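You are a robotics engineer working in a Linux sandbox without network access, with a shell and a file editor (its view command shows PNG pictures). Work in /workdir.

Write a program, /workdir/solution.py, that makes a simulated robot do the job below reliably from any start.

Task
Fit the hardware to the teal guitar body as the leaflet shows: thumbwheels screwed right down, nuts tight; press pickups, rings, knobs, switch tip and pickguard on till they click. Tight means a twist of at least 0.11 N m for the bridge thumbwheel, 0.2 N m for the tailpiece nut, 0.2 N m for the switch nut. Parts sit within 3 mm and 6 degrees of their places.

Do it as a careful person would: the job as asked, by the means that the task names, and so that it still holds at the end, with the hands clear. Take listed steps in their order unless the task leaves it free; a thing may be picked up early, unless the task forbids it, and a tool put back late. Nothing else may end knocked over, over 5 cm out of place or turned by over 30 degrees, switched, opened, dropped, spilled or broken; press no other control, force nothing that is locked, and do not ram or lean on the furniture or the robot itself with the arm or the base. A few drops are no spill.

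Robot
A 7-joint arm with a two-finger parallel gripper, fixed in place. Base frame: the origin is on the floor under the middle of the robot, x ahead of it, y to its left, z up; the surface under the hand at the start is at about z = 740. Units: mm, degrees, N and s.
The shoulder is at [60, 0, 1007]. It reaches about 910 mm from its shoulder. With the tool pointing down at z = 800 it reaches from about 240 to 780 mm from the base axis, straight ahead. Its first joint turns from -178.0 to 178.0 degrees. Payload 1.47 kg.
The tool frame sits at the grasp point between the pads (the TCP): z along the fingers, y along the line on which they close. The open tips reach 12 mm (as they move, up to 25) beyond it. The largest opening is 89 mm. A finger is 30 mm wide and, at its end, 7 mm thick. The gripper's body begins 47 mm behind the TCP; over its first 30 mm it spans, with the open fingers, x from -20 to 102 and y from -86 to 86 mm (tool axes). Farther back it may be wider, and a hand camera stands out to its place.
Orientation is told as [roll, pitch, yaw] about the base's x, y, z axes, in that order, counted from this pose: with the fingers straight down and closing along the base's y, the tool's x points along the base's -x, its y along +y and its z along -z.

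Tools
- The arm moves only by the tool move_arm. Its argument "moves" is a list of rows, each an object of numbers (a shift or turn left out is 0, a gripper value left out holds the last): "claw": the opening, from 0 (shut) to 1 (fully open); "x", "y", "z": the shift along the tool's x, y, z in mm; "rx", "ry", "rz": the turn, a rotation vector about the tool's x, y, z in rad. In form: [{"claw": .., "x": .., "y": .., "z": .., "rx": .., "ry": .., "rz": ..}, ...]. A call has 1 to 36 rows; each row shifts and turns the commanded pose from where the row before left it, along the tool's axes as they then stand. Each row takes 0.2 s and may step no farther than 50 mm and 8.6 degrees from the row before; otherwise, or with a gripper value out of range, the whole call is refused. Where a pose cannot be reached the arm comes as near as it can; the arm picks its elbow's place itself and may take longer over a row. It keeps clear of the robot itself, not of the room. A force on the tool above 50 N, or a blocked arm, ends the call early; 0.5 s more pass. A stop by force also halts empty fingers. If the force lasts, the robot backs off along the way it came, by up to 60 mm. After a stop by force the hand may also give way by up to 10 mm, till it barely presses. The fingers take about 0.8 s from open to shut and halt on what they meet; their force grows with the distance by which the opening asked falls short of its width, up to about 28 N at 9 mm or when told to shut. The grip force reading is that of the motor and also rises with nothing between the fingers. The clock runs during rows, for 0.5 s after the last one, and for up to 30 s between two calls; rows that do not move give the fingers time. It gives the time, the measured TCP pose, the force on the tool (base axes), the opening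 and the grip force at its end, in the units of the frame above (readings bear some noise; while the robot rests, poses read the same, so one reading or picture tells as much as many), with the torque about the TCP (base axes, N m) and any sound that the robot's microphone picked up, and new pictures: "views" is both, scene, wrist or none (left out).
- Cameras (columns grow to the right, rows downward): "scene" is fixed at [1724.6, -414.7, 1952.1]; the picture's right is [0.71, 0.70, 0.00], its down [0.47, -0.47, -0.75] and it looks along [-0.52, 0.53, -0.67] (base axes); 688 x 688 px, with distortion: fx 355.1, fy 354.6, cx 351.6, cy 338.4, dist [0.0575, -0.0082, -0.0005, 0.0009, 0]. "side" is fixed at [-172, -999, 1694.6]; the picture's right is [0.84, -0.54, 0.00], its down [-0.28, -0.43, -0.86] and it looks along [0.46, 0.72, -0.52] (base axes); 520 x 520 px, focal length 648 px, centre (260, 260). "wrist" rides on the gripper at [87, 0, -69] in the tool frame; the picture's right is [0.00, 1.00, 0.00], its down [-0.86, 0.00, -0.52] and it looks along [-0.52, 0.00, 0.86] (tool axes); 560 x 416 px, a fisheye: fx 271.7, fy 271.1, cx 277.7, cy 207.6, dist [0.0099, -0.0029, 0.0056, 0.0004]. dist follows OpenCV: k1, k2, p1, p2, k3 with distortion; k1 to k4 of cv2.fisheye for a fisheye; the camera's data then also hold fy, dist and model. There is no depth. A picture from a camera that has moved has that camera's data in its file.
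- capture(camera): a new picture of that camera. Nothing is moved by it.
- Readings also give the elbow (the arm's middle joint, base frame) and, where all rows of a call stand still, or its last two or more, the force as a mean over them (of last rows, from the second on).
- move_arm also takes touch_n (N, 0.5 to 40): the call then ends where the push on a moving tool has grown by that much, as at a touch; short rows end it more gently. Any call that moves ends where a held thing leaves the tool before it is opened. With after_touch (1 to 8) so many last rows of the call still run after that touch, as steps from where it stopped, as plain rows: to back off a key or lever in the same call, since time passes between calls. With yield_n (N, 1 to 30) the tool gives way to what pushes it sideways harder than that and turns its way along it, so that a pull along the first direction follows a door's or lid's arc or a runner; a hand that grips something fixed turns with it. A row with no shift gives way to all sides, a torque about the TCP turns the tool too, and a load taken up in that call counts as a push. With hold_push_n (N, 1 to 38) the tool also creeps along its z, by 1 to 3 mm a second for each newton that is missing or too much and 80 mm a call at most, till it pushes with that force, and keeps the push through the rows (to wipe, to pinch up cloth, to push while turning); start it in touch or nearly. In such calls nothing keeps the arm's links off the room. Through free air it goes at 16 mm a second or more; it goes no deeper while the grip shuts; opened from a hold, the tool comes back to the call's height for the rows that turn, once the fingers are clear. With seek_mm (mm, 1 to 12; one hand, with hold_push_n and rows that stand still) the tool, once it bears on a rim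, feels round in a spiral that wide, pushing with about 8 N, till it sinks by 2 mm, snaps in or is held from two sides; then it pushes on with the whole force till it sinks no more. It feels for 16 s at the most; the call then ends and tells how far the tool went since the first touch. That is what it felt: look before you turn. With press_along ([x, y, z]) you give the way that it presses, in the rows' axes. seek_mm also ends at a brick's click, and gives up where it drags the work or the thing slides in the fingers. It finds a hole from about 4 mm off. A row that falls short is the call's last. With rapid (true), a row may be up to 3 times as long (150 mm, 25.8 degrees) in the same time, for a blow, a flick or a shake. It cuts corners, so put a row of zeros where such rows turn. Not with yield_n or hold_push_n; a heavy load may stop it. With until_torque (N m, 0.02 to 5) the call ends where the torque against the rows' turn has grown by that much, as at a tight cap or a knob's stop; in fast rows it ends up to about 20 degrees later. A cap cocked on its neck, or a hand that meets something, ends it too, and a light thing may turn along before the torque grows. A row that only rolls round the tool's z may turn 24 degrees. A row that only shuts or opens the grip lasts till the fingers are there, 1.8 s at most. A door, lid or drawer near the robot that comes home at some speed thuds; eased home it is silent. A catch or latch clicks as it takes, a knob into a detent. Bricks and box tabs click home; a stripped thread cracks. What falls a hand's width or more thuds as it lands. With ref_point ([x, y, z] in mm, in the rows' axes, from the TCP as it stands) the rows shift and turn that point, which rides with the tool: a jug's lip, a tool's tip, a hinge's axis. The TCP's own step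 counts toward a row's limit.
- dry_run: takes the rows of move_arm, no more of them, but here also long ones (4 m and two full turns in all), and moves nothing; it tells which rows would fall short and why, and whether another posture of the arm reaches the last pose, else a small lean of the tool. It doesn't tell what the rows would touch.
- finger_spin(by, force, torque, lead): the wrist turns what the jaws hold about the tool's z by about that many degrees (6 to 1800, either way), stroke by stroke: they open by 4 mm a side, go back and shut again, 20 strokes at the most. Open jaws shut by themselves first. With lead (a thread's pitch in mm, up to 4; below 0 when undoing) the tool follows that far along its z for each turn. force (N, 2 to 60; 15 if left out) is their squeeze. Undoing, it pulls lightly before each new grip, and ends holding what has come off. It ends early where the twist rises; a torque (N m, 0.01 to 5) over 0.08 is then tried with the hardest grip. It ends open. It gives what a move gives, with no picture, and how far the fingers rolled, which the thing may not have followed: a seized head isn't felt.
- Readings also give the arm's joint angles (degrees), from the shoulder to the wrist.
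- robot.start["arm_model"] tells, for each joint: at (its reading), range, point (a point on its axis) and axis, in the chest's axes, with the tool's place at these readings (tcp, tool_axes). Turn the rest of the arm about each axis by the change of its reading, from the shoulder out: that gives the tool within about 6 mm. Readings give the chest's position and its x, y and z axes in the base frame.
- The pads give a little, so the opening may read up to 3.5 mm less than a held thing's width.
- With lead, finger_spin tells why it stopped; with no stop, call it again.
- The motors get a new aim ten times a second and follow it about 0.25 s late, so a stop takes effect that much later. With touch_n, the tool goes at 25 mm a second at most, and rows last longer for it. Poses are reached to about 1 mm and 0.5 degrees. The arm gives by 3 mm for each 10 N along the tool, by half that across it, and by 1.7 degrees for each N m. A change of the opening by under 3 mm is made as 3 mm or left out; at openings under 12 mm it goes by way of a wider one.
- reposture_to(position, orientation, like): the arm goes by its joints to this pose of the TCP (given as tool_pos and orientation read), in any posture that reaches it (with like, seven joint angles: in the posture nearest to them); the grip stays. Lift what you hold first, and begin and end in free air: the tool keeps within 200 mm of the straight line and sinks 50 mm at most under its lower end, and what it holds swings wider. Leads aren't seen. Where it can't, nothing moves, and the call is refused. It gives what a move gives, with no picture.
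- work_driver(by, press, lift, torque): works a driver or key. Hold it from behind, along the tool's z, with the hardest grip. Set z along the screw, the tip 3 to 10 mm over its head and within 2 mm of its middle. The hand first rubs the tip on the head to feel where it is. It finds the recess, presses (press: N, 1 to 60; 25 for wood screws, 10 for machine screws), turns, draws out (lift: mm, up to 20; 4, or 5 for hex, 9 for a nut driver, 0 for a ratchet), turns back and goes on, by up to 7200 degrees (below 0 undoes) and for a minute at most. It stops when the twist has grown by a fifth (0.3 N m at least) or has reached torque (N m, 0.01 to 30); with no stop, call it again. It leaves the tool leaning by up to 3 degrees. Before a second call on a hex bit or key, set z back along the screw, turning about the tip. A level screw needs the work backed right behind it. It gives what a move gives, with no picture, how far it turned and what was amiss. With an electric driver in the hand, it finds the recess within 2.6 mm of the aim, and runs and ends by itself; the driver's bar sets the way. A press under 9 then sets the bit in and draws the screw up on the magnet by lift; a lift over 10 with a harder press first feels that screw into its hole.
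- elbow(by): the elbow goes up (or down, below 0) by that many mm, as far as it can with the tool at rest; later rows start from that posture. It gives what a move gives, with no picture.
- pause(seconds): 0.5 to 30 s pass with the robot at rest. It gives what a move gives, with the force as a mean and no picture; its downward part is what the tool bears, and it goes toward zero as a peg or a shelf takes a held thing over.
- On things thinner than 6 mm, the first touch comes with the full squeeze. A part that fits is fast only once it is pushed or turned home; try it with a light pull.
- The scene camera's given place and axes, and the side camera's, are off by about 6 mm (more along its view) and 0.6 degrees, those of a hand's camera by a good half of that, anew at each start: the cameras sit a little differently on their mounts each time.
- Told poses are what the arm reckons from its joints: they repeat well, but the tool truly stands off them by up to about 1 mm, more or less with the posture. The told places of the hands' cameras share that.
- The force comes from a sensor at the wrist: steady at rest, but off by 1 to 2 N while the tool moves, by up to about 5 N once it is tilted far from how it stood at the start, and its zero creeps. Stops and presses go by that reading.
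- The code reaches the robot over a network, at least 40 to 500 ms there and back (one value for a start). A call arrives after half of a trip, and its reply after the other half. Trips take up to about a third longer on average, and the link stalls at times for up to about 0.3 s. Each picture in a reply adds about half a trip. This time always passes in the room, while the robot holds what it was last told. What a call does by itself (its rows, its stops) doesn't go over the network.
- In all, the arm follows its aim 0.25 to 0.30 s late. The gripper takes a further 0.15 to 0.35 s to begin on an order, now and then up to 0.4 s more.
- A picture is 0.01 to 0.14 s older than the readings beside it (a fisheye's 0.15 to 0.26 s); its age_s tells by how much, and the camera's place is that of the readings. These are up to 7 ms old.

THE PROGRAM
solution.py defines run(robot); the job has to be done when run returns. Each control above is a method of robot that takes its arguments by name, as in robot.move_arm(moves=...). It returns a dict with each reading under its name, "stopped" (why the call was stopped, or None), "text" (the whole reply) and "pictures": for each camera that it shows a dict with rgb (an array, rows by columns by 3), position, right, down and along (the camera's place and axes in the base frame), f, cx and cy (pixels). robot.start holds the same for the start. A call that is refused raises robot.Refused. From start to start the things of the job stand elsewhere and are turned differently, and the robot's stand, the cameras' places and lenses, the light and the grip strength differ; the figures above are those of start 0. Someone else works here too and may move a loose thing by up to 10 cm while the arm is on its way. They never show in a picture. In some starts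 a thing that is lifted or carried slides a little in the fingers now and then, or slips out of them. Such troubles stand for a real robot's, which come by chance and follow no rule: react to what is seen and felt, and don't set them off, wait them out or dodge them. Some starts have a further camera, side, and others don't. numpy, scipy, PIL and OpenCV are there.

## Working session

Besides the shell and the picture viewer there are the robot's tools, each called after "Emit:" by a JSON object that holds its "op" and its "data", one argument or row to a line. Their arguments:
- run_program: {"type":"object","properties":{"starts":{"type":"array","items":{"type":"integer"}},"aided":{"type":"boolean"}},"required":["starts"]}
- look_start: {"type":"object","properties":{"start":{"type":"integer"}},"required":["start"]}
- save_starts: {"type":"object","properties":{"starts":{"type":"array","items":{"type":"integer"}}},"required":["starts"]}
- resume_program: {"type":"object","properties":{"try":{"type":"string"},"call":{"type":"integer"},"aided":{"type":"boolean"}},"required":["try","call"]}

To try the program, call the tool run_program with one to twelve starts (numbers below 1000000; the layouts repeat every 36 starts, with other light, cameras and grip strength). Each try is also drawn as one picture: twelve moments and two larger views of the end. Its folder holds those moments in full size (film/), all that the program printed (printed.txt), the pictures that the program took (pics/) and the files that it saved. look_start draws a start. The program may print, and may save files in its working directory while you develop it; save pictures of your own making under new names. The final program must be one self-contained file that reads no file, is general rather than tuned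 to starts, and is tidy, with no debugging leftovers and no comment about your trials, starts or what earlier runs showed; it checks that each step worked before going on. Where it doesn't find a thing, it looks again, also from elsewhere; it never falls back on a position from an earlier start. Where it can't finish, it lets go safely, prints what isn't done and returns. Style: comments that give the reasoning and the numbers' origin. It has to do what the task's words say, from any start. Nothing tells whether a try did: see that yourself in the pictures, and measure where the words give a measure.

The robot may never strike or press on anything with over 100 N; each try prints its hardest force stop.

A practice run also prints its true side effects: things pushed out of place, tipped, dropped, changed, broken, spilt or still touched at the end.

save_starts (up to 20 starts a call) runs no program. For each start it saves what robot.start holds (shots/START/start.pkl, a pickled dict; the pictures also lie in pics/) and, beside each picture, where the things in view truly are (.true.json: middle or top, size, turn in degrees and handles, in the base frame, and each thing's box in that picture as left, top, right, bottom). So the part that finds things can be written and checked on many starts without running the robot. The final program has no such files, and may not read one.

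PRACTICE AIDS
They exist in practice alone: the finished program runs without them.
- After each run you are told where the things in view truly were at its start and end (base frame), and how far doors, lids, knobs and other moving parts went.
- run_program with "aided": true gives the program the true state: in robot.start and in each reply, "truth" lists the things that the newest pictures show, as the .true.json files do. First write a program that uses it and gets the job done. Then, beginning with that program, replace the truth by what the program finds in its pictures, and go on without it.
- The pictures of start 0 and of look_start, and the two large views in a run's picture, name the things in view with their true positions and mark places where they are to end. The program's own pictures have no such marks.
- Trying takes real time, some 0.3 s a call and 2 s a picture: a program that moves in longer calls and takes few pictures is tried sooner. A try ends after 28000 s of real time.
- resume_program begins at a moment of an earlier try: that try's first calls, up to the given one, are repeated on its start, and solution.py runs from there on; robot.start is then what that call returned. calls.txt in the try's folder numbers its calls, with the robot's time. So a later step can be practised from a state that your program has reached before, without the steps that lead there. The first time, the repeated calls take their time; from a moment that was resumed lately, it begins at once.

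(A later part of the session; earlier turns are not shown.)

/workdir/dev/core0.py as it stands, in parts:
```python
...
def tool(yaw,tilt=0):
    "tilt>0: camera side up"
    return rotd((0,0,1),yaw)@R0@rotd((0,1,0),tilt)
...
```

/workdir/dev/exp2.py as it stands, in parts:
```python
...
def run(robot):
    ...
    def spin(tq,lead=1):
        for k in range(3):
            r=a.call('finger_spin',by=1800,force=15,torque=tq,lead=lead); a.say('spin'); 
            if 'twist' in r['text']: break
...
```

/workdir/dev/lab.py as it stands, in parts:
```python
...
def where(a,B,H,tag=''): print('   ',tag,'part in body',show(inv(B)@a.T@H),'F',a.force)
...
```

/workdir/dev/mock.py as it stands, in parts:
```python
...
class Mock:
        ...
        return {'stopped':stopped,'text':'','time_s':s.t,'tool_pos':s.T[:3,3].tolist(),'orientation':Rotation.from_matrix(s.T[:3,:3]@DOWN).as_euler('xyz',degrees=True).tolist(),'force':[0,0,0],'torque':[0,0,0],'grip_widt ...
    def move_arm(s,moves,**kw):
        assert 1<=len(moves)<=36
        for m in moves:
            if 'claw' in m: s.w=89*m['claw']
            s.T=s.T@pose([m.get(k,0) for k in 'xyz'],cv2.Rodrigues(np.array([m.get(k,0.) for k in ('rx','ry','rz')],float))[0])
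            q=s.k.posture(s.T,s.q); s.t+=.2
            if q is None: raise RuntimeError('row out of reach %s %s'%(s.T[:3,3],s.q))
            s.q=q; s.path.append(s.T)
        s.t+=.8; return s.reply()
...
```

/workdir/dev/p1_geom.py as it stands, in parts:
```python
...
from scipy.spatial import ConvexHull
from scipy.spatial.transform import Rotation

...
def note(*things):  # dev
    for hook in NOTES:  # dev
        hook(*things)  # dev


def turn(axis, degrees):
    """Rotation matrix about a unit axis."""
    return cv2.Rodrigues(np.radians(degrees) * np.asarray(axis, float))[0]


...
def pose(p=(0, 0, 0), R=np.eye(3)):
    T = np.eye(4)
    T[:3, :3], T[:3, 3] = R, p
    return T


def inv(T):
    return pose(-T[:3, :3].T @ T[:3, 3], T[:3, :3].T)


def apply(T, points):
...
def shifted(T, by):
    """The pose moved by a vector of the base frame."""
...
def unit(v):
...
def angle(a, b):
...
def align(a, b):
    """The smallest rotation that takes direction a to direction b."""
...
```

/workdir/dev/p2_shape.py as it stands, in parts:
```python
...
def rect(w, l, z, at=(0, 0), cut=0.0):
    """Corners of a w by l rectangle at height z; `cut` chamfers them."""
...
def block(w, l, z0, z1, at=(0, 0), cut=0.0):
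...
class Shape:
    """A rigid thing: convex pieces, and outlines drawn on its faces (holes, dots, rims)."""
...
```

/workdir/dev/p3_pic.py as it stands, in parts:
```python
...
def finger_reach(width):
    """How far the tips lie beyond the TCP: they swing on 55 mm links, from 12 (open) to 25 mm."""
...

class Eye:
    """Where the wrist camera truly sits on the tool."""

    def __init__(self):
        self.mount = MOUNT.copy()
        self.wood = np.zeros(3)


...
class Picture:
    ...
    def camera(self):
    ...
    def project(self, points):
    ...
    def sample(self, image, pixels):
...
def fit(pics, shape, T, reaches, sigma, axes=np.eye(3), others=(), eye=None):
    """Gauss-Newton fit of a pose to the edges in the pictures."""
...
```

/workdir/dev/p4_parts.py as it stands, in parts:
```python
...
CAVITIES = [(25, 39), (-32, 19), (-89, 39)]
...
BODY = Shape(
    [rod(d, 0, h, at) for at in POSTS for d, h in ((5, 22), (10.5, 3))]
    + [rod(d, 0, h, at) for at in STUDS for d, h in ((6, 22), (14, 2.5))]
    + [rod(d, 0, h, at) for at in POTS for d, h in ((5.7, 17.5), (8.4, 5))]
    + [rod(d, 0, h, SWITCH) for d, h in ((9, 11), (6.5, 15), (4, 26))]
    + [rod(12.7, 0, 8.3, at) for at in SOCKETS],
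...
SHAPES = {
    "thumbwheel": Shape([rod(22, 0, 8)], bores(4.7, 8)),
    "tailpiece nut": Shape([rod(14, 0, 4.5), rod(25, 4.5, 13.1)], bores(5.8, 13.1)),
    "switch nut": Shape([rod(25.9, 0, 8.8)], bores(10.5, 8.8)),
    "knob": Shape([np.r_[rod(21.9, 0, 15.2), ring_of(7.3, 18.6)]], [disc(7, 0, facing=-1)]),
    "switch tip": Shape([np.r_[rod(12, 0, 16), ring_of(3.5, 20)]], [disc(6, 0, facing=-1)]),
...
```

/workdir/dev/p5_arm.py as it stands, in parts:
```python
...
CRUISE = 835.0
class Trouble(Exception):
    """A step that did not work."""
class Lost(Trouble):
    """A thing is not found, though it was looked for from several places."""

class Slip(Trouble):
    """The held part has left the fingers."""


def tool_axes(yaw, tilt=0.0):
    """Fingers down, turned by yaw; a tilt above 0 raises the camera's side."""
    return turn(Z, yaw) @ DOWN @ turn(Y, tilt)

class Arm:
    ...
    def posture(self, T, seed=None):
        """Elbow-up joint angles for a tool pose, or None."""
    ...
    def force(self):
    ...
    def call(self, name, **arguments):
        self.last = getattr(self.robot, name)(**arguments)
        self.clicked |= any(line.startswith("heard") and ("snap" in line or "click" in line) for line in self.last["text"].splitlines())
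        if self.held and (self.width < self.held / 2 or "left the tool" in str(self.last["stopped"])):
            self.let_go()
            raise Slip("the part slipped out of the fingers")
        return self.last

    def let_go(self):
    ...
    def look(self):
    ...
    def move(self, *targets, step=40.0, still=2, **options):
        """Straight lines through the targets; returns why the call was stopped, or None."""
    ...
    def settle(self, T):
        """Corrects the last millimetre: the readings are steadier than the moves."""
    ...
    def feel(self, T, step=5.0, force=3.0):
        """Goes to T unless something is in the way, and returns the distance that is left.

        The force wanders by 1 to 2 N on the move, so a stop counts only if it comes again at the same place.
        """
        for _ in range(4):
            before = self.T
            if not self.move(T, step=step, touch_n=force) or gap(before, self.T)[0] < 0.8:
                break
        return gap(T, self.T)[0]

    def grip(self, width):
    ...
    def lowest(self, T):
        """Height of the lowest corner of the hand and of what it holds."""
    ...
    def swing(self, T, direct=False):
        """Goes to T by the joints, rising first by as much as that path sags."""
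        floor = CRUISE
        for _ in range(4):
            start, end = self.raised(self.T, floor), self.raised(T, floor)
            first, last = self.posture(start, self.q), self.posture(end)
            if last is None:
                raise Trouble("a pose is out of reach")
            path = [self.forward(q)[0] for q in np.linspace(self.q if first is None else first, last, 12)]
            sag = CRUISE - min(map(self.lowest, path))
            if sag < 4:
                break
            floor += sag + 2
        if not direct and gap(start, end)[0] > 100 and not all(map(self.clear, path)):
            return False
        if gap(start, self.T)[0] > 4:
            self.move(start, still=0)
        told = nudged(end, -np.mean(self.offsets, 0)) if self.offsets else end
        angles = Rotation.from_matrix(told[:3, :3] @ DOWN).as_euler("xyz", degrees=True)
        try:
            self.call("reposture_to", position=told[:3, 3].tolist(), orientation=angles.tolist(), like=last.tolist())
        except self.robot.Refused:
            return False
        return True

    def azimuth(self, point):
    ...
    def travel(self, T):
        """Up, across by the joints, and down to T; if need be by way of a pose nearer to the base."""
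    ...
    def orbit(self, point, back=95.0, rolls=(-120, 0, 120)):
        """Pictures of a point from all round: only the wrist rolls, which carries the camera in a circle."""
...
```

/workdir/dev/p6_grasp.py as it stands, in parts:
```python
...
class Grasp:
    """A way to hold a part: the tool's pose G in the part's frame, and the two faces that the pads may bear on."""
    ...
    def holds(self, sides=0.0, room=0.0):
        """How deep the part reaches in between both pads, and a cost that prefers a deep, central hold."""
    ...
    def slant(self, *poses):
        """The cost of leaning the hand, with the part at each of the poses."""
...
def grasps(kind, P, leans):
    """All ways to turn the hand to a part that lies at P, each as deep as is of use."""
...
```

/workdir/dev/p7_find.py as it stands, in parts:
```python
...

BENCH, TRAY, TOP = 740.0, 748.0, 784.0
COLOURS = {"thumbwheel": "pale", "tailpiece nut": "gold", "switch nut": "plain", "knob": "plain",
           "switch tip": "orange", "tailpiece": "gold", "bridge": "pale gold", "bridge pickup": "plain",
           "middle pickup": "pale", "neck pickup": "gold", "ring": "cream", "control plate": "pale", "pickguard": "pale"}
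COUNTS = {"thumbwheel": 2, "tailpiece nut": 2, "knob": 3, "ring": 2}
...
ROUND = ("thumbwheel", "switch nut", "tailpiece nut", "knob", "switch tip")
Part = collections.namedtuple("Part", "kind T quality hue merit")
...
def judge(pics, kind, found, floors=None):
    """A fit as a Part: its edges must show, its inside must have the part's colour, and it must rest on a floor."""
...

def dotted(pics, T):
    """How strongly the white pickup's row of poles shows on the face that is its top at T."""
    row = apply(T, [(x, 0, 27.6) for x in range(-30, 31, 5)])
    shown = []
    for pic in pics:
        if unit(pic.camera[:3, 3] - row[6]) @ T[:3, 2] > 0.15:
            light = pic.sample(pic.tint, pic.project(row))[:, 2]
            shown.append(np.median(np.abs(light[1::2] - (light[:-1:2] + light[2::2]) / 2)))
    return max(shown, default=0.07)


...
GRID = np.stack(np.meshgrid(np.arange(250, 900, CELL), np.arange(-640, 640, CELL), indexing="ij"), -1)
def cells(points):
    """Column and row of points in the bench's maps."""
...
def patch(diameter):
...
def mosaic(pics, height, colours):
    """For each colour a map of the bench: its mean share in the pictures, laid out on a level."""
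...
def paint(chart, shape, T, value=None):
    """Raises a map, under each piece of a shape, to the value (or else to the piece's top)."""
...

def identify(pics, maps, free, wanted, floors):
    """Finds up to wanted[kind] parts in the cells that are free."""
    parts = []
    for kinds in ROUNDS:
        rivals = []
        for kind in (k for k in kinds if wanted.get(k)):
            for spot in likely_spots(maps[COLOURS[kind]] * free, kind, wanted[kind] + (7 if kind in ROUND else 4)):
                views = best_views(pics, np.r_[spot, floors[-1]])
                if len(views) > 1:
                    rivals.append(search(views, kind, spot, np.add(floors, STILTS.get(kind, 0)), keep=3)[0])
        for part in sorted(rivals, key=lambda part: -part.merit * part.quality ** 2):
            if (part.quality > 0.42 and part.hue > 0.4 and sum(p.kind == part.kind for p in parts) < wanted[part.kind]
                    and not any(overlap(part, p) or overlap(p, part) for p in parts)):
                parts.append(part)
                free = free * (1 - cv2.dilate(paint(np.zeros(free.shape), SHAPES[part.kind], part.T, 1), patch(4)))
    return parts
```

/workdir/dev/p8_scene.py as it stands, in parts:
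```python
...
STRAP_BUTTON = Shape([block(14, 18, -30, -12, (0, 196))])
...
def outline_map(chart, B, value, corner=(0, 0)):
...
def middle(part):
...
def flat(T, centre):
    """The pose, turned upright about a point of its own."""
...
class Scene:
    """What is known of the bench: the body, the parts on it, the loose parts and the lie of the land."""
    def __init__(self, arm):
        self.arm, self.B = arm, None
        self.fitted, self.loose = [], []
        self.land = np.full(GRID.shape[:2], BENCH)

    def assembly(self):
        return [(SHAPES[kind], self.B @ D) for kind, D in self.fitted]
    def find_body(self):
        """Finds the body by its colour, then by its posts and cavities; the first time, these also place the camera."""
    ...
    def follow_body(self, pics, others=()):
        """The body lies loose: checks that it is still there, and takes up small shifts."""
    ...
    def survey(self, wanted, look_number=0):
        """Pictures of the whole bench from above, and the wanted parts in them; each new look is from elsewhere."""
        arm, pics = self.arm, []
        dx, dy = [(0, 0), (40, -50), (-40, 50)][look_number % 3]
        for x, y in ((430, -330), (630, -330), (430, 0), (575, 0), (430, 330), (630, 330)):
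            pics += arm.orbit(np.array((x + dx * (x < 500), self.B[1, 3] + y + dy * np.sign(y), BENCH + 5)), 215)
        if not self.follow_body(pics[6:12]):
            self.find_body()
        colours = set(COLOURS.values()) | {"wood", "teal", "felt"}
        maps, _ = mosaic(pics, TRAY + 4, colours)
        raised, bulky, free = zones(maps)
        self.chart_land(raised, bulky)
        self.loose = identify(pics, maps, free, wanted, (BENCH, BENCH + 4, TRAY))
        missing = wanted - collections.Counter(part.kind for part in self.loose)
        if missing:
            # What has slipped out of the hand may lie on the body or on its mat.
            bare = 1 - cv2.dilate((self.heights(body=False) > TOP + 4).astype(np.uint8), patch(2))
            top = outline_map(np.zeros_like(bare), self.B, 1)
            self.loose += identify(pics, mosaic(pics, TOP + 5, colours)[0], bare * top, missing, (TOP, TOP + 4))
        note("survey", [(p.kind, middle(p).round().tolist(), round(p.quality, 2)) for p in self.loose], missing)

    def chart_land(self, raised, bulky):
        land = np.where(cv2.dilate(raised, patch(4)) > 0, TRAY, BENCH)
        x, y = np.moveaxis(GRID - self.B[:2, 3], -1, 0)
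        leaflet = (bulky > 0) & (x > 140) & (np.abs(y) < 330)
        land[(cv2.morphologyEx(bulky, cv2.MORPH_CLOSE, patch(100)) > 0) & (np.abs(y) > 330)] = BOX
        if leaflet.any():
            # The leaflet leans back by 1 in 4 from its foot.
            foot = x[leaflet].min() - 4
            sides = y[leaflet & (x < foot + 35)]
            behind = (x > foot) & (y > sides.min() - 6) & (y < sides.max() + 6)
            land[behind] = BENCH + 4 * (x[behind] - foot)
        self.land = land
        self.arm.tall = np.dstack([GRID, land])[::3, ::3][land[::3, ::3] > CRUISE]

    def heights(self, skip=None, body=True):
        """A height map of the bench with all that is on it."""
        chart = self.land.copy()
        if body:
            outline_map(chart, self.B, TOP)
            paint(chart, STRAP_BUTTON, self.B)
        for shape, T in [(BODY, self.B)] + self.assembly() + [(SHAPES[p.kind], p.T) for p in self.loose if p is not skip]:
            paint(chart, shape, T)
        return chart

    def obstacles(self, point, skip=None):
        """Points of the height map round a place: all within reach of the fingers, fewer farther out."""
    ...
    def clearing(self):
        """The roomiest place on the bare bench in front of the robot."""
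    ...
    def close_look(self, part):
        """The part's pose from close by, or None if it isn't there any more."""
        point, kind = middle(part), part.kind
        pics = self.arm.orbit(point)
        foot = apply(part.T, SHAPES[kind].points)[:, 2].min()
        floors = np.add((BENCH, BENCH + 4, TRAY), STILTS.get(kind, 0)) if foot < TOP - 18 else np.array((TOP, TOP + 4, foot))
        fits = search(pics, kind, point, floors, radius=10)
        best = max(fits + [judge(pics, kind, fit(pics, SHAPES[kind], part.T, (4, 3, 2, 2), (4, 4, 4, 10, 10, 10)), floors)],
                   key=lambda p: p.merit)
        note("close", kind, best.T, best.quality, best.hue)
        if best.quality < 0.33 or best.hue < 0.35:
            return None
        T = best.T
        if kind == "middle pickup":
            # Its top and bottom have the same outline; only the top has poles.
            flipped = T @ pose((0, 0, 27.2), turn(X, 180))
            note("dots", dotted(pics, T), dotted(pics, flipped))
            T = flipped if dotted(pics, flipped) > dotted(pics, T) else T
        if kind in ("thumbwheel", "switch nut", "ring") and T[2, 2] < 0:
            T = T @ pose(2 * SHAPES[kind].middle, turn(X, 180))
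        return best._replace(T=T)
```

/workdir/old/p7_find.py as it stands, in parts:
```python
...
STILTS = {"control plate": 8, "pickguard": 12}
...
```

View /workdir/v/a.png

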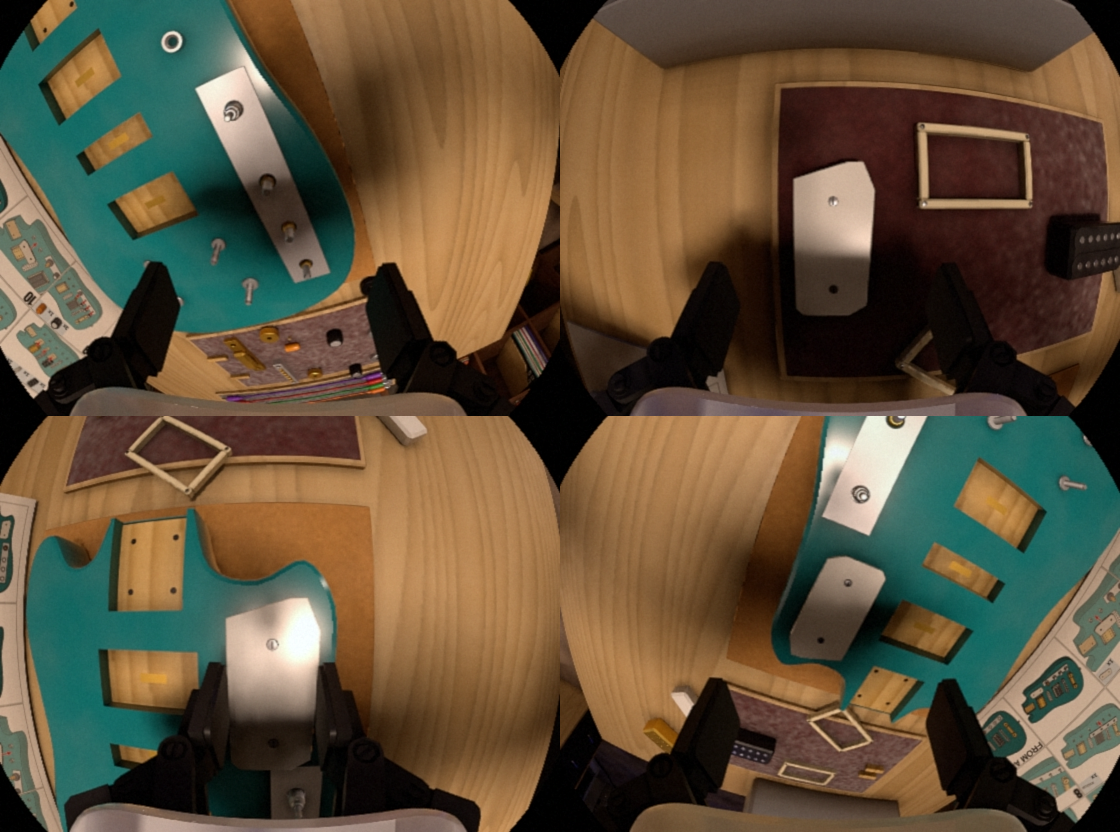

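```bash
cd /workdir; cp -r dev old/dev_b016; python - <<'E'
import re
def sub(f,a,b):
    s=open(f).read(); assert s.count(a)==1,(f,a,s.count(a)); open(f,'w').write(s.replace(a,b))
f='dev/p5_arm.py'
sub(f,'''class Slip(Trouble):
    """The held part has left the fingers."""
''','''class Slip(Trouble):
    """The held part has left the fingers."""


class Refusal(Trouble):
    """The robot has refused a call."""
''')
sub(f,'''        self.last = getattr(self.robot, name)(**arguments)
''','''        try:
            self.last = getattr(self.robot, name)(**arguments)
        except self.robot.Refused as why:
            raise Refusal(f"{name} was refused: {why}") from why
''')
sub(f,"        except self.robot.Refused:\n            return False","        except Refusal:\n            return False")
sub(f,'''        for _ in range(4):
            before = self.T
            if not self.move(T, step=step, touch_n=force) or gap(before, self.T)[0] < 0.8:
                break
''','''        for attempt in range(5):
            before = self.T
            if not self.move(T, step=step, touch_n=force) or (attempt and gap(before, self.T)[0] < 0.8):
                break
''')
f='dev/p7_find.py'
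sub(f,'''def dotted(pics, T):
    """How strongly the white pickup's row of poles shows on the face that is its top at T."""
    row = apply(T, [(x, 0, 27.6) for x in range(-30, 31, 5)])
    shown = []
    for pic in pics:
        if unit(pic.camera[:3, 3] - row[6]) @ T[:3, 2] > 0.15:
            light = pic.sample(pic.tint, pic.project(row))[:, 2]
            shown.append(np.median(np.abs(light[1::2] - (light[:-1:2] + light[2::2]) / 2)))
    return max(shown, default=0.07)
''','''def dotted(pics, kind, T):
    """How strongly a pickup's row of poles shows on the face that is its top at T; None if no picture shows that face."""
    shown = []
    for pic, y, z in itertools.product(pics, (0,) if kind == "middle pickup" else (-9, 9), (26.6, 27.1, 27.6, 28.1, 28.6)):
        row = apply(T, [(x, y, z) for x in range(-30, 31, 5)])
        if unit(pic.camera[:3, 3] - row[6]) @ T[:3, 2] > 0.15:
            light = pic.sample(pic.tint, pic.project(row))[:, 2]
            shown.append(abs(np.median(light[1::2] - (light[:-1:2] + light[2::2]) / 2)))
    return max(shown, default=None)


def footings(kind, floors):
    """Heights that a part's lowest point may have over these floors."""
    return np.unique(np.add.outer(floors, (0, STILTS.get(kind, 0))))
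''')
sub(f,'''def identify(pics, maps, free, wanted, floors):
    """Finds up to wanted[kind] parts in the cells that are free."""''','''def identify(pics, maps, free, wanted, floors, known=()):
    """Finds up to wanted[kind] parts in the cells that are free, other than the known ones."""''')
sub(f,"np.add(floors, STILTS.get(kind, 0)), keep=3)","footings(kind, floors), keep=3)")
sub(f,"for p in parts)):","for p in [*parts, *known])):")
f='dev/p8_scene.py'
sub(f,"        self.land = np.full(GRID.shape[:2], BENCH)\n","        self.land = np.full(GRID.shape[:2], BENCH)\n        self.bumps = []   # (shape, pose) of fingertips that met something unforeseen\n")
sub(f,'''        missing = wanted - collections.Counter(part.kind for part in self.loose)
        if missing:
            # What has slipped out of the hand may lie on the body or on its mat.
            bare = 1 - cv2.dilate((self.heights(body=False) > TOP + 4).astype(np.uint8), patch(2))
            top = outline_map(np.zeros_like(bare), self.B, 1)
            self.loose += identify(pics, mosaic(pics, TOP + 5, colours)[0], bare * top, missing, (TOP, TOP + 4))
        note("survey", [(p.kind, middle(p).round().tolist(), round(p.quality, 2)) for p in self.loose], missing)
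''','''        # What has slipped out of the hand may lie on the body, in a cavity, or across posts and fitted parts.
        fitted = [Part(kind, self.B @ D, 1, 1, 1) for kind, D in self.fitted]
        for floors in np.add(TOP, [(-12, 0, 4), (10, 16, 22)]):
            missing = wanted - collections.Counter(part.kind for part in self.loose)
            if missing:
                free = outline_map(np.zeros(GRID.shape[:2]), self.B, 1)
                for part in (p for p in fitted if p.kind in missing):
                    free *= 1 - paint(np.zeros(free.shape), SHAPES[part.kind], part.T, 1)
                maps, _ = mosaic(pics, floors[1] + 5, colours)
                self.loose[:0] = identify(pics, maps, free, missing, floors, fitted + self.loose)
        note("survey", *[f"\\n    {p.kind} {middle(p).round().tolist()} tilt {angle(p.T[:3, 2], Z):.0f} q {p.quality:.2f} {p.hue:.2f}" for p in self.loose], "missing", dict(wanted - collections.Counter(p.kind for p in self.loose)))
''')
sub(f,'''        land = np.where(cv2.dilate(raised, patch(4)) > 0, TRAY, BENCH)
        x, y = np.moveaxis(GRID - self.B[:2, 3], -1, 0)
''','''        x, y = np.moveaxis(GRID - self.B[:2, 3], -1, 0)
        # The body's cork mat ends 20 mm beyond it. Round a tray's felt runs a wooden rim, 5 mm wide.
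        land = np.where(cv2.dilate(raised, patch(4)) > 0, MAT, BENCH)
        land[cv2.dilate(raised * (np.abs(y) > 222), patch(12)) > 0] = TRAY
''')
sub(f,'''    def heights(self, skip=None, body=True):
        """A height map of the bench with all that is on it."""
        chart = self.land.copy()
        if body:
            outline_map(chart, self.B, TOP)
            paint(chart, STRAP_BUTTON, self.B)
        for shape, T in [(BODY, self.B)] + self.assembly() + [(SHAPES[p.kind], p.T) for p in self.loose if p is not skip]:
            paint(chart, shape, T)
        return chart
''','''    def heights(self, skip=None):
        """A height map of the bench with all that is on it."""
        chart = outline_map(self.land.copy(), self.B, TOP)
        for y, w in CAVITIES:
            cv2.fillConvexPoly(chart, np.round(cells(apply(self.B, rect(67, w - 4, 0, (0, y))))).astype(np.int32), TOP - 12)
        loose = [(SHAPES[p.kind], p.T) for p in self.loose if p is not skip]
        for shape, T in [(BODY, self.B), (STRAP_BUTTON, self.B)] + self.assembly() + loose + self.bumps:
            paint(chart, shape, T)
        return chart
''')
sub(f,"floors = np.add((BENCH, BENCH + 4, TRAY), STILTS.get(kind, 0)) if foot < TOP - 18 else np.array((TOP, TOP + 4, foot))",
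      "floors = footings(kind, (BENCH, MAT, TRAY)) if foot < TOP - 18 else np.add(foot, (-4, 0, 4))")
sub(f,"(BENCH, BENCH + 4, TRAY))","(BENCH, MAT, TRAY))")
sub(f,'''        if kind == "middle pickup":
            # Its top and bottom have the same outline; only the top has poles.
            flipped = T @ pose((0, 0, 27.2), turn(X, 180))
            note("dots", dotted(pics, T), dotted(pics, flipped))
            T = flipped if dotted(pics, flipped) > dotted(pics, T) else T
''','''        if kind.endswith("pickup"):
            # Top and bottom have much the same outline, but only the top has poles. A bare face reads under 0.07.
            flipped = T @ pose((0, 0, 27.2), turn(X, 180))
            note("dots", dotted(pics, kind, T), dotted(pics, kind, flipped))
            T = max((T, flipped), key=lambda U: dotted(pics, kind, U) or 0.07)
''')
sub('dev/p7_find.py',"BENCH, TRAY, TOP = 740.0, 748.0, 784.0","BENCH, MAT, TRAY, TOP = 740.0, 744.0, 748.0, 784.0")
E
cat dev/lab.py | head -40; ls runs/015_start360 runs/014_start37; cat /tmp/t10.py
```

```text
"experiment helpers"
import os, time
from p5_arm import *
from dbg import *
class Lab(Arm):
    def __init__(s,robot):
        super().__init__(robot); s.pics=[]; s.n=0; s.verbose=False; s.tag=''
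    def call(s,name,**kw):
        r=super().call(name,**kw); s.n+=1
        if s.verbose or (r['stopped'] and 'as was asked' not in r['stopped']) or s.extra(): s.say(name)
        return r
    def extra(s): return [l for l in s.last['text'].split('\n') if l and not l.startswith(('time_s','tool_pos','orientation','force','mean force','torque','grip','joint','elbow','chest','truth','stops so far')) and 'as was asked' not in l]
    def say(s,tag=''):
        r=s.last; extra=s.extra()
        print(f"#{s.n} {tag} t={r['time_s']:.0f} p={s.T[:3,3]} F={s.force} M={np.array(r['torque'])} w={r['grip_width']} g={r['gripper_force']}",' | '.join(extra)[:420])
    def look(s,tag=None):
        r=s.robot.capture(camera='wrist'); s.n+=1; c=r['pictures']['wrist']; s.truth=r.get('truth')
        pic=Picture(c,s.width,s.eye); told=s.told
        s.offsets.append(np.r_[pic.tool[:3,3]-told[:3,3],rotvec(pic.tool[:3,:3]@told[:3,:3].T)])
        c['width']=s.width; c['tag']=tag or s.tag; c['n']=s.n; c['truth']=s.truth; s.pics.append(c); return pic
    def save(s,**state):
        pickle.dump(s.pics,open('pics.pkl','wb')); pickle.dump(dict(mount=s.eye.mount,offsets=s.offsets,**state),open('state.pkl','wb'))
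    def load(s,run):
        d=pickle.load(open(f'/workdir/runs/{run}/state.pkl','rb')); s.eye.mount=d['mount']; s.offsets=d['offsets']; return d
    def views(s,P,n=3): return s.orbit(np.array(P,float))
    def calibrate(s,B):
        s.tag='cal'; pics=s.orbit(apply(B,(-35,30,0)),125,(-135,-45,45,135)); s.tag=''
        B,q=fit(pics,BODY,B,(14,10,8,6,4,3,2,2),sigma=(20,20,.2,.3,.3,10),eye=s.eye)
        print('body',show(B),q,'mount',show(s.eye.mount)); return B
from p6_grasp import *
import itertools
def surface(shape):
    return shape.points
def ground(P,z,r=260):
    g=np.r_[np.stack(np.meshgrid(np.arange(-60,61,2.),np.arange(-60,61,2.)),-1).reshape(-1,2),np.stack(np.meshgrid(np.arange(-r,r,12.),np.arange(-r,r,12.)),-1).reshape(-1,2)]
    return np.c_[g+P[:2],np.full(len(g),z)]
def multi(pics,kind,centre,Rs):
    s=SHAPES[kind]; mid=(s.points.min(0)+s.points.max(0))/2; out=[]
    for R in Rs:
        out.append(fit(pics,s,pose(np.array(centre,float)-R@mid,R),sigma=(6,6,6,10,10,10)))
runs/014_start37:
calls.txt
film
film.png
log.txt
pics
pics.pkl
printed.txt
solution.py
state.pkl

runs/015_start360:
calls.txt
film
film.png
log.txt
pics
pics.pkl
printed.txt
solution.py
state.pkl
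"offline planner test"
import os; os.environ['OMP_NUM_THREADS']=os.environ['OPENBLAS_NUM_THREADS']='1'
import sys; sys.path.insert(0,'/workdir/dev')
from lab import *
from p9_job import *
from mock import Mock
cv2.setNumThreads(1)
def one(r):
    job=Job(Mock(0)); sc=job.scene; sc.B=r['B']; m={k:v/255. for k,v in r['maps'].items()}; raised,bulky,free=zones(m); sc.chart_land(raised,bulky)
    sc.loose=[Part(*p) for p in r['parts']]; out=[r['run']]
    def locate(kind):
        p=[p for p in sc.loose if p.kind==kind][0]; sc.loose=[p]+[q for q in sc.loose if q is not p]; return p
    log=[]
    def pick(part,g): sc.loose=[p for p in sc.loose if p is not part]; job.kind=part.kind; log.append('[t%.0f h%.0f b%.1f p%d c%d w%d]'%(angle(part.T[:3,2],Z),angle((part.T@g.G)[:3,2],-Z),g.holds()[0][0],g.play,g.handicap*5,g.width))
    def set_down(D): log.append('>%.0f'%angle(D[:3,2],Z)); sc.loose.insert(0,Part(job.kind,flat(D,0*Z) if D[2,2]>.9 else D,1,1,1))
    job.locate,job.pick,job.set_down=locate,pick,set_down
    for seat in STEPS:
        log.clear(); t=time.time(); c=middle(locate(seat.kind)).round() if any(p.kind==seat.kind for p in sc.loose) else None
        try: D=job.fetch(seat); log.append('z %.0f'%D[2,3])
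        except Exception as e: log.append('FAIL '+repr(e))
        t=time.time()-t
        if len(log)>4 or 'FAIL' in log[-1] or t>8 or seat.kind=='switch tip' or len(sys.argv)>1: out.append(f'   {seat.kind} {c} {" ".join(log)} {t:.1f}s')
        sc.fitted.append((seat.kind,seat_pose(seat,seat.z)))
    return '\n'.join(out)
if __name__=='__main__':
    import multiprocessing as mp
    R=pickle.load(open('/tmp/survey.pkl','rb'))
    if len(sys.argv)>1: R=[r for r in R if r['run'].endswith(tuple(sys.argv[1:]))]
    for o in mp.Pool(2).imap(one,R): print(o,flush=True)
```

```bash
cd /workdir; python - <<'E'
def sub(f,a,b):
    s=open(f).read(); assert s.count(a)==1,(f,a,s.count(a)); open(f,'w').write(s.replace(a,b))
f='dev/p8_scene.py'
s=open(f).read()
a=s.index("        # What has slipped out of the hand may lie on the body, in a cavity"); b=s.index('        note("survey"')
s=s[:a]+'''        # What has slipped out of the hand may lie on the mat, on the body or in a cavity, or across posts and fitted parts.
        fitted = [Part(kind, self.B @ D, 1, 1, 1) for kind, D in self.fitted]
        top = outline_map(np.zeros(GRID.shape[:2]), self.B, 1)
        for area, floors in (((self.land == MAT) * (1 - top), (MAT,)), (top, np.add(TOP, (-12, 0, 4))), (top, np.add(TOP, (10, 16, 22)))):
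            missing = wanted - collections.Counter(part.kind for part in self.loose)
            if missing:
                for part in (p for p in fitted + self.loose if p.kind in missing):
                    area = area * (1 - paint(np.zeros(area.shape), SHAPES[part.kind], part.T, 1))
                maps, _ = mosaic(pics, np.median(floors) + 5, {COLOURS[kind] for kind in missing})
                self.loose[:0] = identify(pics, maps, area, missing, floors, fitted + self.loose)
'''+s[b:]
open(f,'w').write(s)
E
cat > dev/p9_job.py <<'E'
from p8_scene import *

# A place on the body. z: height of the part's underside when it is home; on: that height once it is on its post or
# in its cavity, before any screwing or pressing; entry: the highest that it can catch on the way down.
Seat = collections.namedtuple("Seat", "kind at yaws z on entry how")
ANY, BOTH = range(0, 360, 30), (0, 180)
STEPS = ([Seat("thumbwheel", at, ANY, 3, 6.3, 22, "screw") for at in POSTS]
         + [Seat("tailpiece", (0, 123), BOTH, 2.5, 2.5, 22, "lay"), Seat("bridge", (0, 73), BOTH, 11, 11, 22, "lay")]
         + [Seat("tailpiece nut", at, ANY, 9.5, 17, 22, "screw") for at in STUDS]
         + [Seat(kind + " pickup", (0, y), BOTH, -11.7, -10.3, 0, "press")
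            for kind, (y, _) in zip(("bridge", "middle", "neck"), CAVITIES)]
         + [Seat("ring", (0, y), BOTH, 0.5, 2, 15.3, "press") for y, _ in CAVITIES[::2]]
         + [Seat("control plate", (-94, 49), (90,), 0, 0, 26, "lay"), Seat("switch nut", SWITCH, ANY, 3, 9, 26, "screw")]
         + [Seat("knob", at, ANY, 5.7, 8, 17.5, "press") for at in POTS]
         + [Seat("switch tip", SWITCH, ANY, 17.5, 23, 26, "press"), Seat("pickguard", (-79, -93), (90,), 8.8, 10, 21, "press")])
# The twist asked for (N m), and the height of the fingertips while they turn: clear of the body, plate or tailpiece.
SCREWS = {"thumbwheel": (0.11, 3.0), "tailpiece nut": (0.2, 19.8), "switch nut": (0.2, 4.8)}


def seat_pose(seat, z, yaw=None):
    return pose((*seat.at, z), turn(Z, seat.yaws[0] if yaw is None else yaw))


class Job:
    def __init__(self, robot):
        self.arm = Arm(robot)
        self.scene = Scene(self.arm)
        self.kind = self.grasp = self.H = None   # the part in hand, the grasp, and the part's pose in the tool frame
        self.source = None                       # the tool's pose when it took that part
        self.looks = 0

    def reachable(self, T):
        """Whether the arm gets to a tool pose, and back from it, well inside its joints' ranges."""
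        q = None
        for near in (T, T @ pose(-25 * Z), shifted(T, 30 * Z)):
            q = self.arm.posture(near, q)
            if q is None or abs(q[6]) > 165 or abs(q[4]) > 120 or not 15 < q[3] < 168:
                return False
        return True

    def plan(self, part, targets, leans, least_bite):
        """The best grasp that suits both the part as it lies and one of the targets, which are (pose, extra cost)."""
        P, best, most = part.T, None, 30.0
        here, there = self.scene.obstacles(middle(part), part), self.scene.obstacles(targets[0][0][:3, 3], part)
        options = [(min(g.slant(P, D) + extra for D, extra in targets), g) for g in grasps(part.kind, P, leans)]
        for least, g in sorted(options, key=lambda option: option[0]):
            if least + 0.4 >= most:
                break
            # The fingers open by 8 mm more than the part's width, or by 4 where room is short.
            wide, narrow = g.room(P, here, 8), g.room(P, here, 4)
            (_, bite, _), (_, tight_bite, _) = g.best(wide, 8), g.best(narrow, 4)
            room, play = (wide, 8) if bite > min(tight_bite - 0.5, 5) else (narrow, 4)
            h, bite, cost = g.best(room, play)
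            if bite < least_bite or least + cost >= most or not self.reachable(P @ h.G @ pose((0, 0, -8))):
                continue
            for D, extra in targets:
                if g.slant(P, D) + extra + cost < most:
                    h, bite, both = g.best(np.minimum(room, g.room(D, there, 4)), play)
                    total = g.slant(P, D) + extra + both
                    if bite >= least_bite and total < most and self.reachable(D @ h.G) and self.reachable(P @ h.G):
                        best, most = (h, D), total - 0.02
        if best:  # dev
            note("plan", part.kind, most, best[0].holds()[0], best[0].play, P @ best[0].G, best[1] @ best[0].G)
        return best

    def locate(self, kind):
        """A loose part of this kind, seen from close by; looks over the bench again when it isn't where it was."""
        scene = self.scene
        for attempt in range(4):
            for part in [p for p in scene.loose if p.kind == kind]:
                scene.loose = [p for p in scene.loose if p is not part]
                found = scene.close_look(part)
                if found:
                    scene.loose.insert(0, found)
                    return found
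            if attempt < 3:
                wanted = collections.Counter(s.kind for s in STEPS) - collections.Counter(kind for kind, _ in scene.fitted)
                scene.survey(wanted, self.looks)
                self.looks += 1
        raise Lost(f"no loose {kind} is found")

    def pick(self, part, grasp):
        arm, kind, T = self.arm, part.kind, part.T @ grasp.G
        arm.grip(grasp.width + grasp.play)
        arm.travel(T @ pose(-25 * Z))
        pic = arm.look()
        still = judge([pic], kind, fit([pic], SHAPES[kind], part.T, (4, 3, 2, 2), (1, 1, 0.5, 2, 2, 2)))
        note("still", inv(part.T) @ still.T, still.quality, still.hue)
        if still.quality * still.hue < 0.3 * part.quality * part.hue:
            raise Trouble(f"the {kind} is no longer where it was")
        arm.settle(T @ pose(-25 * Z))
        short = arm.feel(T)
        if grasp.holds()[0] < 4.5 and short < 1.5 and kind not in STILTS:
            # A shallow hold needs the last millimetre: the tips go down till they touch.
            arm.feel(shifted(T, -2 * Z), step=1, force=2)
            arm.shift(0.3 * Z)
        planned, grasp = grasp, Grasp(inv(part.T) @ arm.T, grasp.width, grasp.faces, play=grasp.play)
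        note("down", short, grasp.holds()[0], arm.force)
        if short > 2 and grasp.holds()[0] < min(0.6 * planned.holds()[0], 4):
            self.scene.bumps.append((fingertips(round(arm.width)), arm.T))
            raise Trouble(f"the fingers don't get round the {kind}")
        arm.grip(0)
        note("gripped", arm.width)
        if not -3.5 < arm.width - grasp.width < 2.5:
            arm.grip(grasp.width + grasp.play)
            raise Trouble(f"the fingers didn't close on the {kind}'s sides")
        self.scene.loose = [p for p in self.scene.loose if p is not part]
        self.kind, self.grasp, self.source, arm.held, arm.clicked = kind, grasp, arm.T, arm.width, False
        # The pads draw the part into their middle and square to their faces.
        H = inv(grasp.G)
        self.take_up(shifted(H, -apply(H, grasp.faces.mean((0, 1)))[1] * Y))
        arm.shift(25 * Z, step=10)

    def take_up(self, H):
        self.H, self.arm.load = H, apply(H, SHAPES[self.kind].points)

    def check_hand(self, pic):
        """Fits the held part; it can slide and turn only in the plane of the pads."""
        shape, T, axes = SHAPES[self.kind], pic.tool @ self.H, pic.tool[:3, :3]
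        found = fit([pic], shape, T, (4, 3, 2, 2), (1, 0.4, 0.4, 0.3, 0.5, 0.7), axes)
        tries = [fit([pic], shape, shifted(T, axes @ shift), (8, 6, 4, 3, 2, 2), (4, 0.4, 4, 0.3, 8, 0.7), axes)
                 for shift in ((0, 0, 0), (0, 0, 4), (4, 0, 0), (-4, 0, 0))]
        slid = max(tries, key=lambda f: f.quality)
        note("hand", self.kind, inv(T) @ found.T, found.quality, inv(T) @ slid.T, slid.quality, "TRUTH", T)
        found = slid if slid.quality > 1.3 * found.quality + 0.05 else found
        if found.quality < 0.2:
            raise Trouble(f"the {self.kind} isn't seen where the fingers took it")
        self.take_up(inv(pic.tool) @ found.T)

    def release(self, play):
        self.arm.let_go()
        self.arm.grip(self.grasp.width + play)

    def withdraw(self):
        self.arm.move(self.arm.T @ pose(-25 * Z), step=10)

    def set_down(self, T, play):
        """Lowers the held part, with the tool going to T, till it touches, and lets go."""
        arm = self.arm
        arm.travel(shifted(T, 15 * Z))
        arm.feel(shifted(T, -4 * Z), step=2, force=2)
        self.scene.loose.insert(0, Part(self.kind, arm.T @ self.H, 1, 1, 1))
        self.release(play)
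        self.withdraw()

    def regrasp(self, part):
        """Stands a part that leans, lies or can't be held well upright on the bare bench, or gets it one step nearer to that.

        Returns whether there was a way to take it.
        """
        spot, shape = self.scene.clearing(), SHAPES[part.kind]
        up = part.T[:3, :3].T @ Z
        tilt, across = angle(up, Z), unit(np.cross(Z, up))
        # Each choice lists the part's directions that may point up, with their costs. A part that is let go
        # within 12 degrees of upright settles by itself.
        choices = [[(Z, 0)] + [(turn(across, 12) @ Z, 1.5)] * (tilt > 45)]
        if tilt > 45 and part.kind in ROUND:
            choices.append([(unit(up * (1, 1, 0)), 0)])
        elif tilt > 45:
            if part.kind in ("bridge", "tailpiece"):
                choices.append([(X, 0), (-X, 0)])
            choices.append([(Y, 0), (-Y, 0)])
        # Merely moving the part is no gain if it lies in the open already.
        moves_only = [any(top @ up > 0.97 for top, _ in choice) and tilt > 45 and np.linalg.norm(middle(part) - spot) < 70 for choice in choices]
        for least_bite, (choice, idle) in itertools.product((2.8, 1.8, 0.8), zip(choices, moves_only)):
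            turns = [(turn(Z, yaw) @ align(top, Z), extra) for top, extra in choice for yaw in ANY]
            targets = [(pose(spot - (R @ shape.middle) * (1, 1, 0) - (shape.points @ R[2]).min() * Z, R), extra) for R, extra in turns]
            plan = not (idle and least_bite > 1) and self.plan(part, targets, range(-180, 180, 5), least_bite)
            if plan:
                self.pick(part, plan[0])
                self.set_down(plan[1] @ inv(self.H), 10)
                return True
        return False

    def make_room(self, part):
        """For a part that can't be taken: forgets what the fingers bumped on, or else moves its nearest neighbour away."""
        scene = self.scene
        if scene.bumps:
            scene.bumps = []
            return
        corners = apply(part.T, SHAPES[part.kind].core)
        near = [(cdist(corners, apply(p.T, SHAPES[p.kind].core)).min(), p) for p in scene.loose if p is not part and p.kind not in STILTS]
        for distance, other in sorted(near, key=lambda pair: pair[0]):
            if distance < 50:
                scene.loose = [other] + [p for p in scene.loose if p is not other]
                if self.regrasp(self.locate(other.kind)):
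                    return
        scene.loose = [p for p in scene.loose if p is not part] + [part]
        raise Trouble(f"the {part.kind} can't be taken as it lies")

    def fetch(self, seat):
        """Takes the part for a seat, held so that it can go on; returns the pose on the body to bring it to."""
        for attempt in range(6):
            part, B = self.locate(seat.kind), self.scene.B
            shape = SHAPES[seat.kind]
            level = flat(part.T, shape.middle)
            # A fit tells heights to about 2 mm, so a lesser slope is taken for none.
            if np.abs(apply(level, shape.points) - apply(part.T, shape.points))[:, 2].max() < 2.2:
                part = self.scene.loose[0] = part._replace(T=level)
                drops = (0, 2, 4, 6, 8) if seat.kind == "control plate" else (0,)
                z = seat.z if seat.how == "press" else seat.on
                targets = [(B @ seat_pose(seat, z + drop, yaw), drop / 4) for yaw in seat.yaws for drop in drops]
                thin = seat.kind in STILTS
                plan = self.plan(part, targets, range(-55, 56, 5) if thin else (0,), 1.5 if thin or attempt else 2.8)
                if plan:
                    self.pick(part, plan[0])
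                    return inv(B) @ plan[1]
            if not self.regrasp(part):
                self.make_room(part)
        raise Trouble(f"the {seat.kind} doesn't come to stand upright")

    def height(self):
        """Height of the held part's underside over the body."""
        return (inv(self.scene.B) @ self.arm.T @ self.H)[2, 3]

    def put_on(self, seat, D):
        """Lowers the held part onto its post or into its cavity, to the pose D on the body."""
        arm, scene = self.arm, self.scene
        goal = max(D[2, 3], seat.on)
        caught = goal + min(2.5, (seat.entry - goal) / 2)

        def tool_at(z):
            return scene.B @ shifted(D, (z - D[2, 3]) * Z) @ inv(self.H)

        arm.travel(tool_at(seat.entry + 10))
        for _ in range(3):
            pic = arm.look()
            self.check_hand(pic)
            if not scene.follow_body([pic], [(SHAPES[seat.kind], pic.tool @ self.H)]):
                scene.find_body()
                arm.travel(tool_at(seat.entry + 10))
                continue
            if not self.reachable(tool_at(goal)) or angle(tool_at(goal)[:3, 2], -Z) > angle(self.source[:3, 2], -Z) + 25:
                break
            arm.move(tool_at(seat.entry + 10), tool_at(seat.entry + 4), step=5)
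            arm.settle(tool_at(seat.entry + 4))
            arm.feel(tool_at(goal - (2 if D[2, 3] <= seat.on else 0)), step=2)
            note("touch", inv(scene.B) @ arm.T @ self.H, arm.force)
            if self.height() > caught and not arm.clicked:
                down = arm.T[:3, :3].T @ -Z
                arm.call("move_arm", moves=[{}] * 3, hold_push_n=6, seek_mm=3, press_along=down.tolist())
                note("seek", inv(scene.B) @ arm.T @ self.H, arm.force)
            if self.height() < caught or arm.clicked:
                return
            arm.shift((seat.entry + 10 - self.height()) * Z, step=5)
        raise Trouble(f"the {seat.kind} doesn't go on")

    def screw(self, seat):
        """Spins the part down its thread and on to a twist well over the one asked for."""
        arm, B, (needed, tips) = self.arm, self.scene.B, SCREWS[seat.kind]
        width = HOLDS[seat.kind][0][1]
        R = arm.T[:3, :3] if arm.held else tool_axes(180 + arm.azimuth(apply(B, (*seat.at, 0))))
        T = pose(apply(B, (*seat.at, tips + finger_reach(width))), align(R[:, 2], -B[:3, 2]) @ R)
        if arm.held:
            self.release(8)
        else:
            arm.grip(width + 8)
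            arm.travel(shifted(T, 25 * Z))
        if arm.feel(T, step=2) > 3:
            raise Trouble(f"the fingers don't get round the {seat.kind}")
        arm.settle(T)
        # A call ends after about a minute, and a nut needs some 2300 degrees. Fingers that have rolled far more
        # than that are slipping, so the margin of twist is then made smaller.
        rolled = 0.0
        while rolled < 5000:
            reply = arm.call("finger_spin", by=1800, force=15, torque=needed + (0.07 if rolled < 3000 else 0.02), lead=0.1)
            rolled += max(abs(reply["fingers rolled"]), 300)
            # The fingers end some 10 mm wider than what they held; a bare post would resist, too.
            if arm.width < width + 4:
                raise Trouble(f"the {seat.kind} isn't between the fingers")
            if "torque asked for" in str(reply["stopped"]):
                return self.withdraw()
        raise Trouble(f"the {seat.kind} doesn't get tight")

    def push(self, most):
        """Presses straight down, harder step by step, till a click; then unloads.

        The arm gives by about 0.5 mm a newton and bends outward as it does, so each step also takes back the side force.
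        """
        arm, start, rest = self.arm, self.arm.T, self.arm.force
        given = np.zeros(3)
        for _ in range(40):
            load = arm.force - rest
            if arm.clicked or load[2] > most or given[2] < -35:
                break
            step = np.r_[np.clip(0.15 * load[:2], -0.6, 0.6), -np.clip((most + 0.7 - load[2]) / 2.2, 0.4, 2)]
            given += step
            if arm.call("move_arm", moves=[dict(zip("xyz", (step @ arm.T[:3, :3]).tolist())), {}, {}])["stopped"]:
                given[:] = 0
                break
        note("push", arm.T[:3, 3] - start[:3, 3], arm.force - rest, arm.clicked)
        back = (start[:3, 3] - arm.T[:3, 3]) * (0, 0, -1) - given
        arm.call("move_arm", moves=[dict(zip("xyz", (back @ arm.T[:3, :3] / 4).tolist()))] * 4 + [{}] * 2)

    def push_top(self, seat, z, most):
        """Presses with the shut fingers on the middle of a part whose underside is at the height z."""
        arm, top = self.arm, SHAPES[seat.kind].points[:, 2].max()
        T = self.scene.B @ pose((*seat.at, z + top + finger_reach(0)), tool_axes(180))
        arm.travel(shifted(T, 25 * Z))
        arm.grip(0)
        arm.feel(shifted(T, -4 * Z), step=2, force=2)
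        self.push(most)
        self.withdraw()

    def press(self, seat):
        """Presses the part home: small parts and rings in the grip, which keeps them straight, the others from above."""
        arm = self.arm
        if seat.kind in ("ring", "knob", "switch tip"):
            self.push(44)
        self.release(4)
        self.withdraw()
        for _ in range(2):
            if not arm.clicked and seat.kind != "ring":
                self.push_top(seat, seat.on, 47)
        if not arm.clicked:
            raise Trouble(f"the {seat.kind} doesn't click")

    def lay(self, seat):
        """Lets the part down on its posts; one that has stuck on them gets a light push."""
        if self.arm.held:
            self.release(4)
            self.withdraw()
        else:
            self.push_top(seat, seat.z + 4, 8)

    def inspect(self, seat):
        """The part that is seen at a seat, or None, and how far it is above home (infinitely if it lies askew)."""
        scene, shape = self.scene, SHAPES[seat.kind]
        pics = self.arm.orbit(apply(scene.B, (*seat.at, seat.z + shape.middle[2])))
        if not scene.follow_body(pics, [(shape, scene.B @ seat_pose(seat, seat.z))]):
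            scene.find_body()
            pics = self.arm.orbit(apply(scene.B, (*seat.at, seat.z + shape.middle[2])))
        levels = np.unique(np.r_[np.arange(seat.z, seat.entry + 1, 3), seat.on, seat.entry])
        fits = [fit(pics, shape, scene.B @ seat_pose(seat, z), (4, 3, 2, 2), (3, 3, 3, 5, 5, 5), others=scene.assembly()) for z in levels]
        part = max((judge(pics, seat.kind, found) for found in fits), key=lambda p: p.merit)
        off = inv(scene.B @ seat_pose(seat, seat.z)) @ part.T
        note("inspect", seat.kind, off, part.quality, part.hue)
        if part.quality < 0.3 or part.hue < 0.3:
            return None, np.inf
        # A round part is too small for its tilt to be told; of a long one the higher end counts.
        length = 0 if seat.kind in ROUND else shape.points[:, 0].max()
        centred = np.hypot(*off[:2, 3]) + abs(off[1, 0]) * length < 3
        return part, off[2, 3] + abs(off[2, 0]) * length if centred else np.inf

    def clear_hand(self):
        """After trouble: puts back what the hand holds, and draws the open fingers away."""
        arm = self.arm
        if arm.held:
            try:
                self.set_down(self.source, self.grasp.play)
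            except Trouble as trouble:
                print(trouble)
        if arm.held:
            self.release(8)
        if arm.lowest(arm.T) < CRUISE - 15:
            self.withdraw()

    def fit_part(self, seat):
        """Works on a seat till its part has clicked or is seen to be home."""
        scene, is_on = self.scene, False
        for attempt in range(8):
            fast = False
            try:
                if not is_on:
                    self.put_on(seat, self.fetch(seat))
                getattr(self, seat.how)(seat)
                fast = True
            except Lost:
                raise
            except Trouble as trouble:
                print(f"{trouble}; trying again")
                note("TROUBLE", trouble)
                self.clear_hand()
                if isinstance(trouble, Slip) or attempt >= 2:
                    scene.loose = []   # so that the whole bench is looked over anew
            if fast and seat.how == "press":
                break
            part, above = self.inspect(seat)
            if fast and above < 2:
                break
            # What is on its thread or its posts is worked on where it is; anything else is picked up afresh.
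            is_on = above < {"screw": seat.on + 2, "lay": seat.entry - 3 * (1 + 4 * is_on), "press": -np.inf}[seat.how] - seat.z
            if part and not is_on:
                scene.loose.insert(0, part)
            elif fast and not part:
                scene.loose = []
        else:
            raise Trouble(f"the {seat.kind} doesn't get home")
        scene.fitted.append((seat.kind, seat_pose(seat, seat.z)))
        scene.bumps = []
E
python - <<'E'
def sub(f,a,b):
    s=open(f).read(); assert s.count(a)==1,(f,a,s.count(a)); open(f,'w').write(s.replace(a,b))
sub('/workdir/dev/p1_geom.py',"from scipy.spatial.transform","from scipy.spatial.distance import cdist\nfrom scipy.spatial.transform")
sub('/workdir/dev/p3_pic.py',"class Eye:",'''def fingertips(width):
    """The last millimetre of both fingers."""
    tip = finger_reach(width)
    return Shape([block(30, 7, tip - 1, tip, (0, side * (width / 2 + 3.5))) for side in (1, -1)], step=1000)


class Eye:''')
E
grep -o "reply = arm.call.*" dev/p9_job.py; python - <<'E'
import pickle
d=pickle.load(open('/workdir/shots/0/start.pkl','rb')); print(d.keys())
E
cat dev/mock.py
```

```text
reply = arm.call("finger_spin", by=1800, force=15, torque=needed + (0.07 if rolled < 3000 else 0.02), lead=0.1)
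dict_keys(['stopped', 'text', 'time_s', 'tool_pos', 'orientation', 'force', 'torque', 'grip_width', 'gripper_force', 'joint angles', 'elbow', 'chest position', 'chest axes', 'pictures', 'arm_model'])
"kinematic stand-in for the robot"
import pickle, copy
from p5_arm import *
class Refused(Exception): pass
class Mock:
    Refused=Refused
    def __init__(s,n=0):
        s.start=pickle.load(open(f'/workdir/shots/{n}/start.pkl','rb')); s.k=Arm(s); s.k.limits=s.k.limits+(-3,3)
        s.q=np.array(s.start['joint angles'],float); s.T=s.k.told; s.w=89.; s.t=0; s.low=1e9; s.path=[]
    def reply(s,stopped=None):
        return {'stopped':stopped,'text':'','time_s':s.t,'tool_pos':s.T[:3,3].tolist(),'orientation':Rotation.from_matrix(s.T[:3,:3]@DOWN).as_euler('xyz',degrees=True).tolist(),'force':[0,0,0],'torque':[0,0,0],'grip_width':s.w,'gripper_force':0,'joint angles':s.q.tolist()}
    def move_arm(s,moves,**kw):
        assert 1<=len(moves)<=36
        for m in moves:
            if 'claw' in m: s.w=89*m['claw']
            s.T=s.T@pose([m.get(k,0) for k in 'xyz'],cv2.Rodrigues(np.array([m.get(k,0.) for k in ('rx','ry','rz')],float))[0])
            q=s.k.posture(s.T,s.q); s.t+=.2
            if q is None: raise RuntimeError('row out of reach %s %s'%(s.T[:3,3],s.q))
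            s.q=q; s.path.append(s.T)
        s.t+=.8; return s.reply()
    def reposture_to(s,position,orientation,like):
        T=pose(position,Rotation.from_euler('xyz',orientation,degrees=True).as_matrix()@DOWN); q=s.k.posture(T,np.array(like))
        if q is None: raise Refused('no')
        s.path+=[s.k.forward(x)[0] for x in np.linspace(s.q,q,12)]
        s.t+=1+np.abs(q-s.q).max()/45; s.q=q; s.T=T; return s.reply()
    def capture(s,camera):
        c=dict(s.start['pictures']['wrist']); C=s.T@MOUNT
        c.update(position=C[:3,3],right=C[:3,0],down=C[:3,1],along=C[:3,2]); return {'pictures':{'wrist':c}}
```

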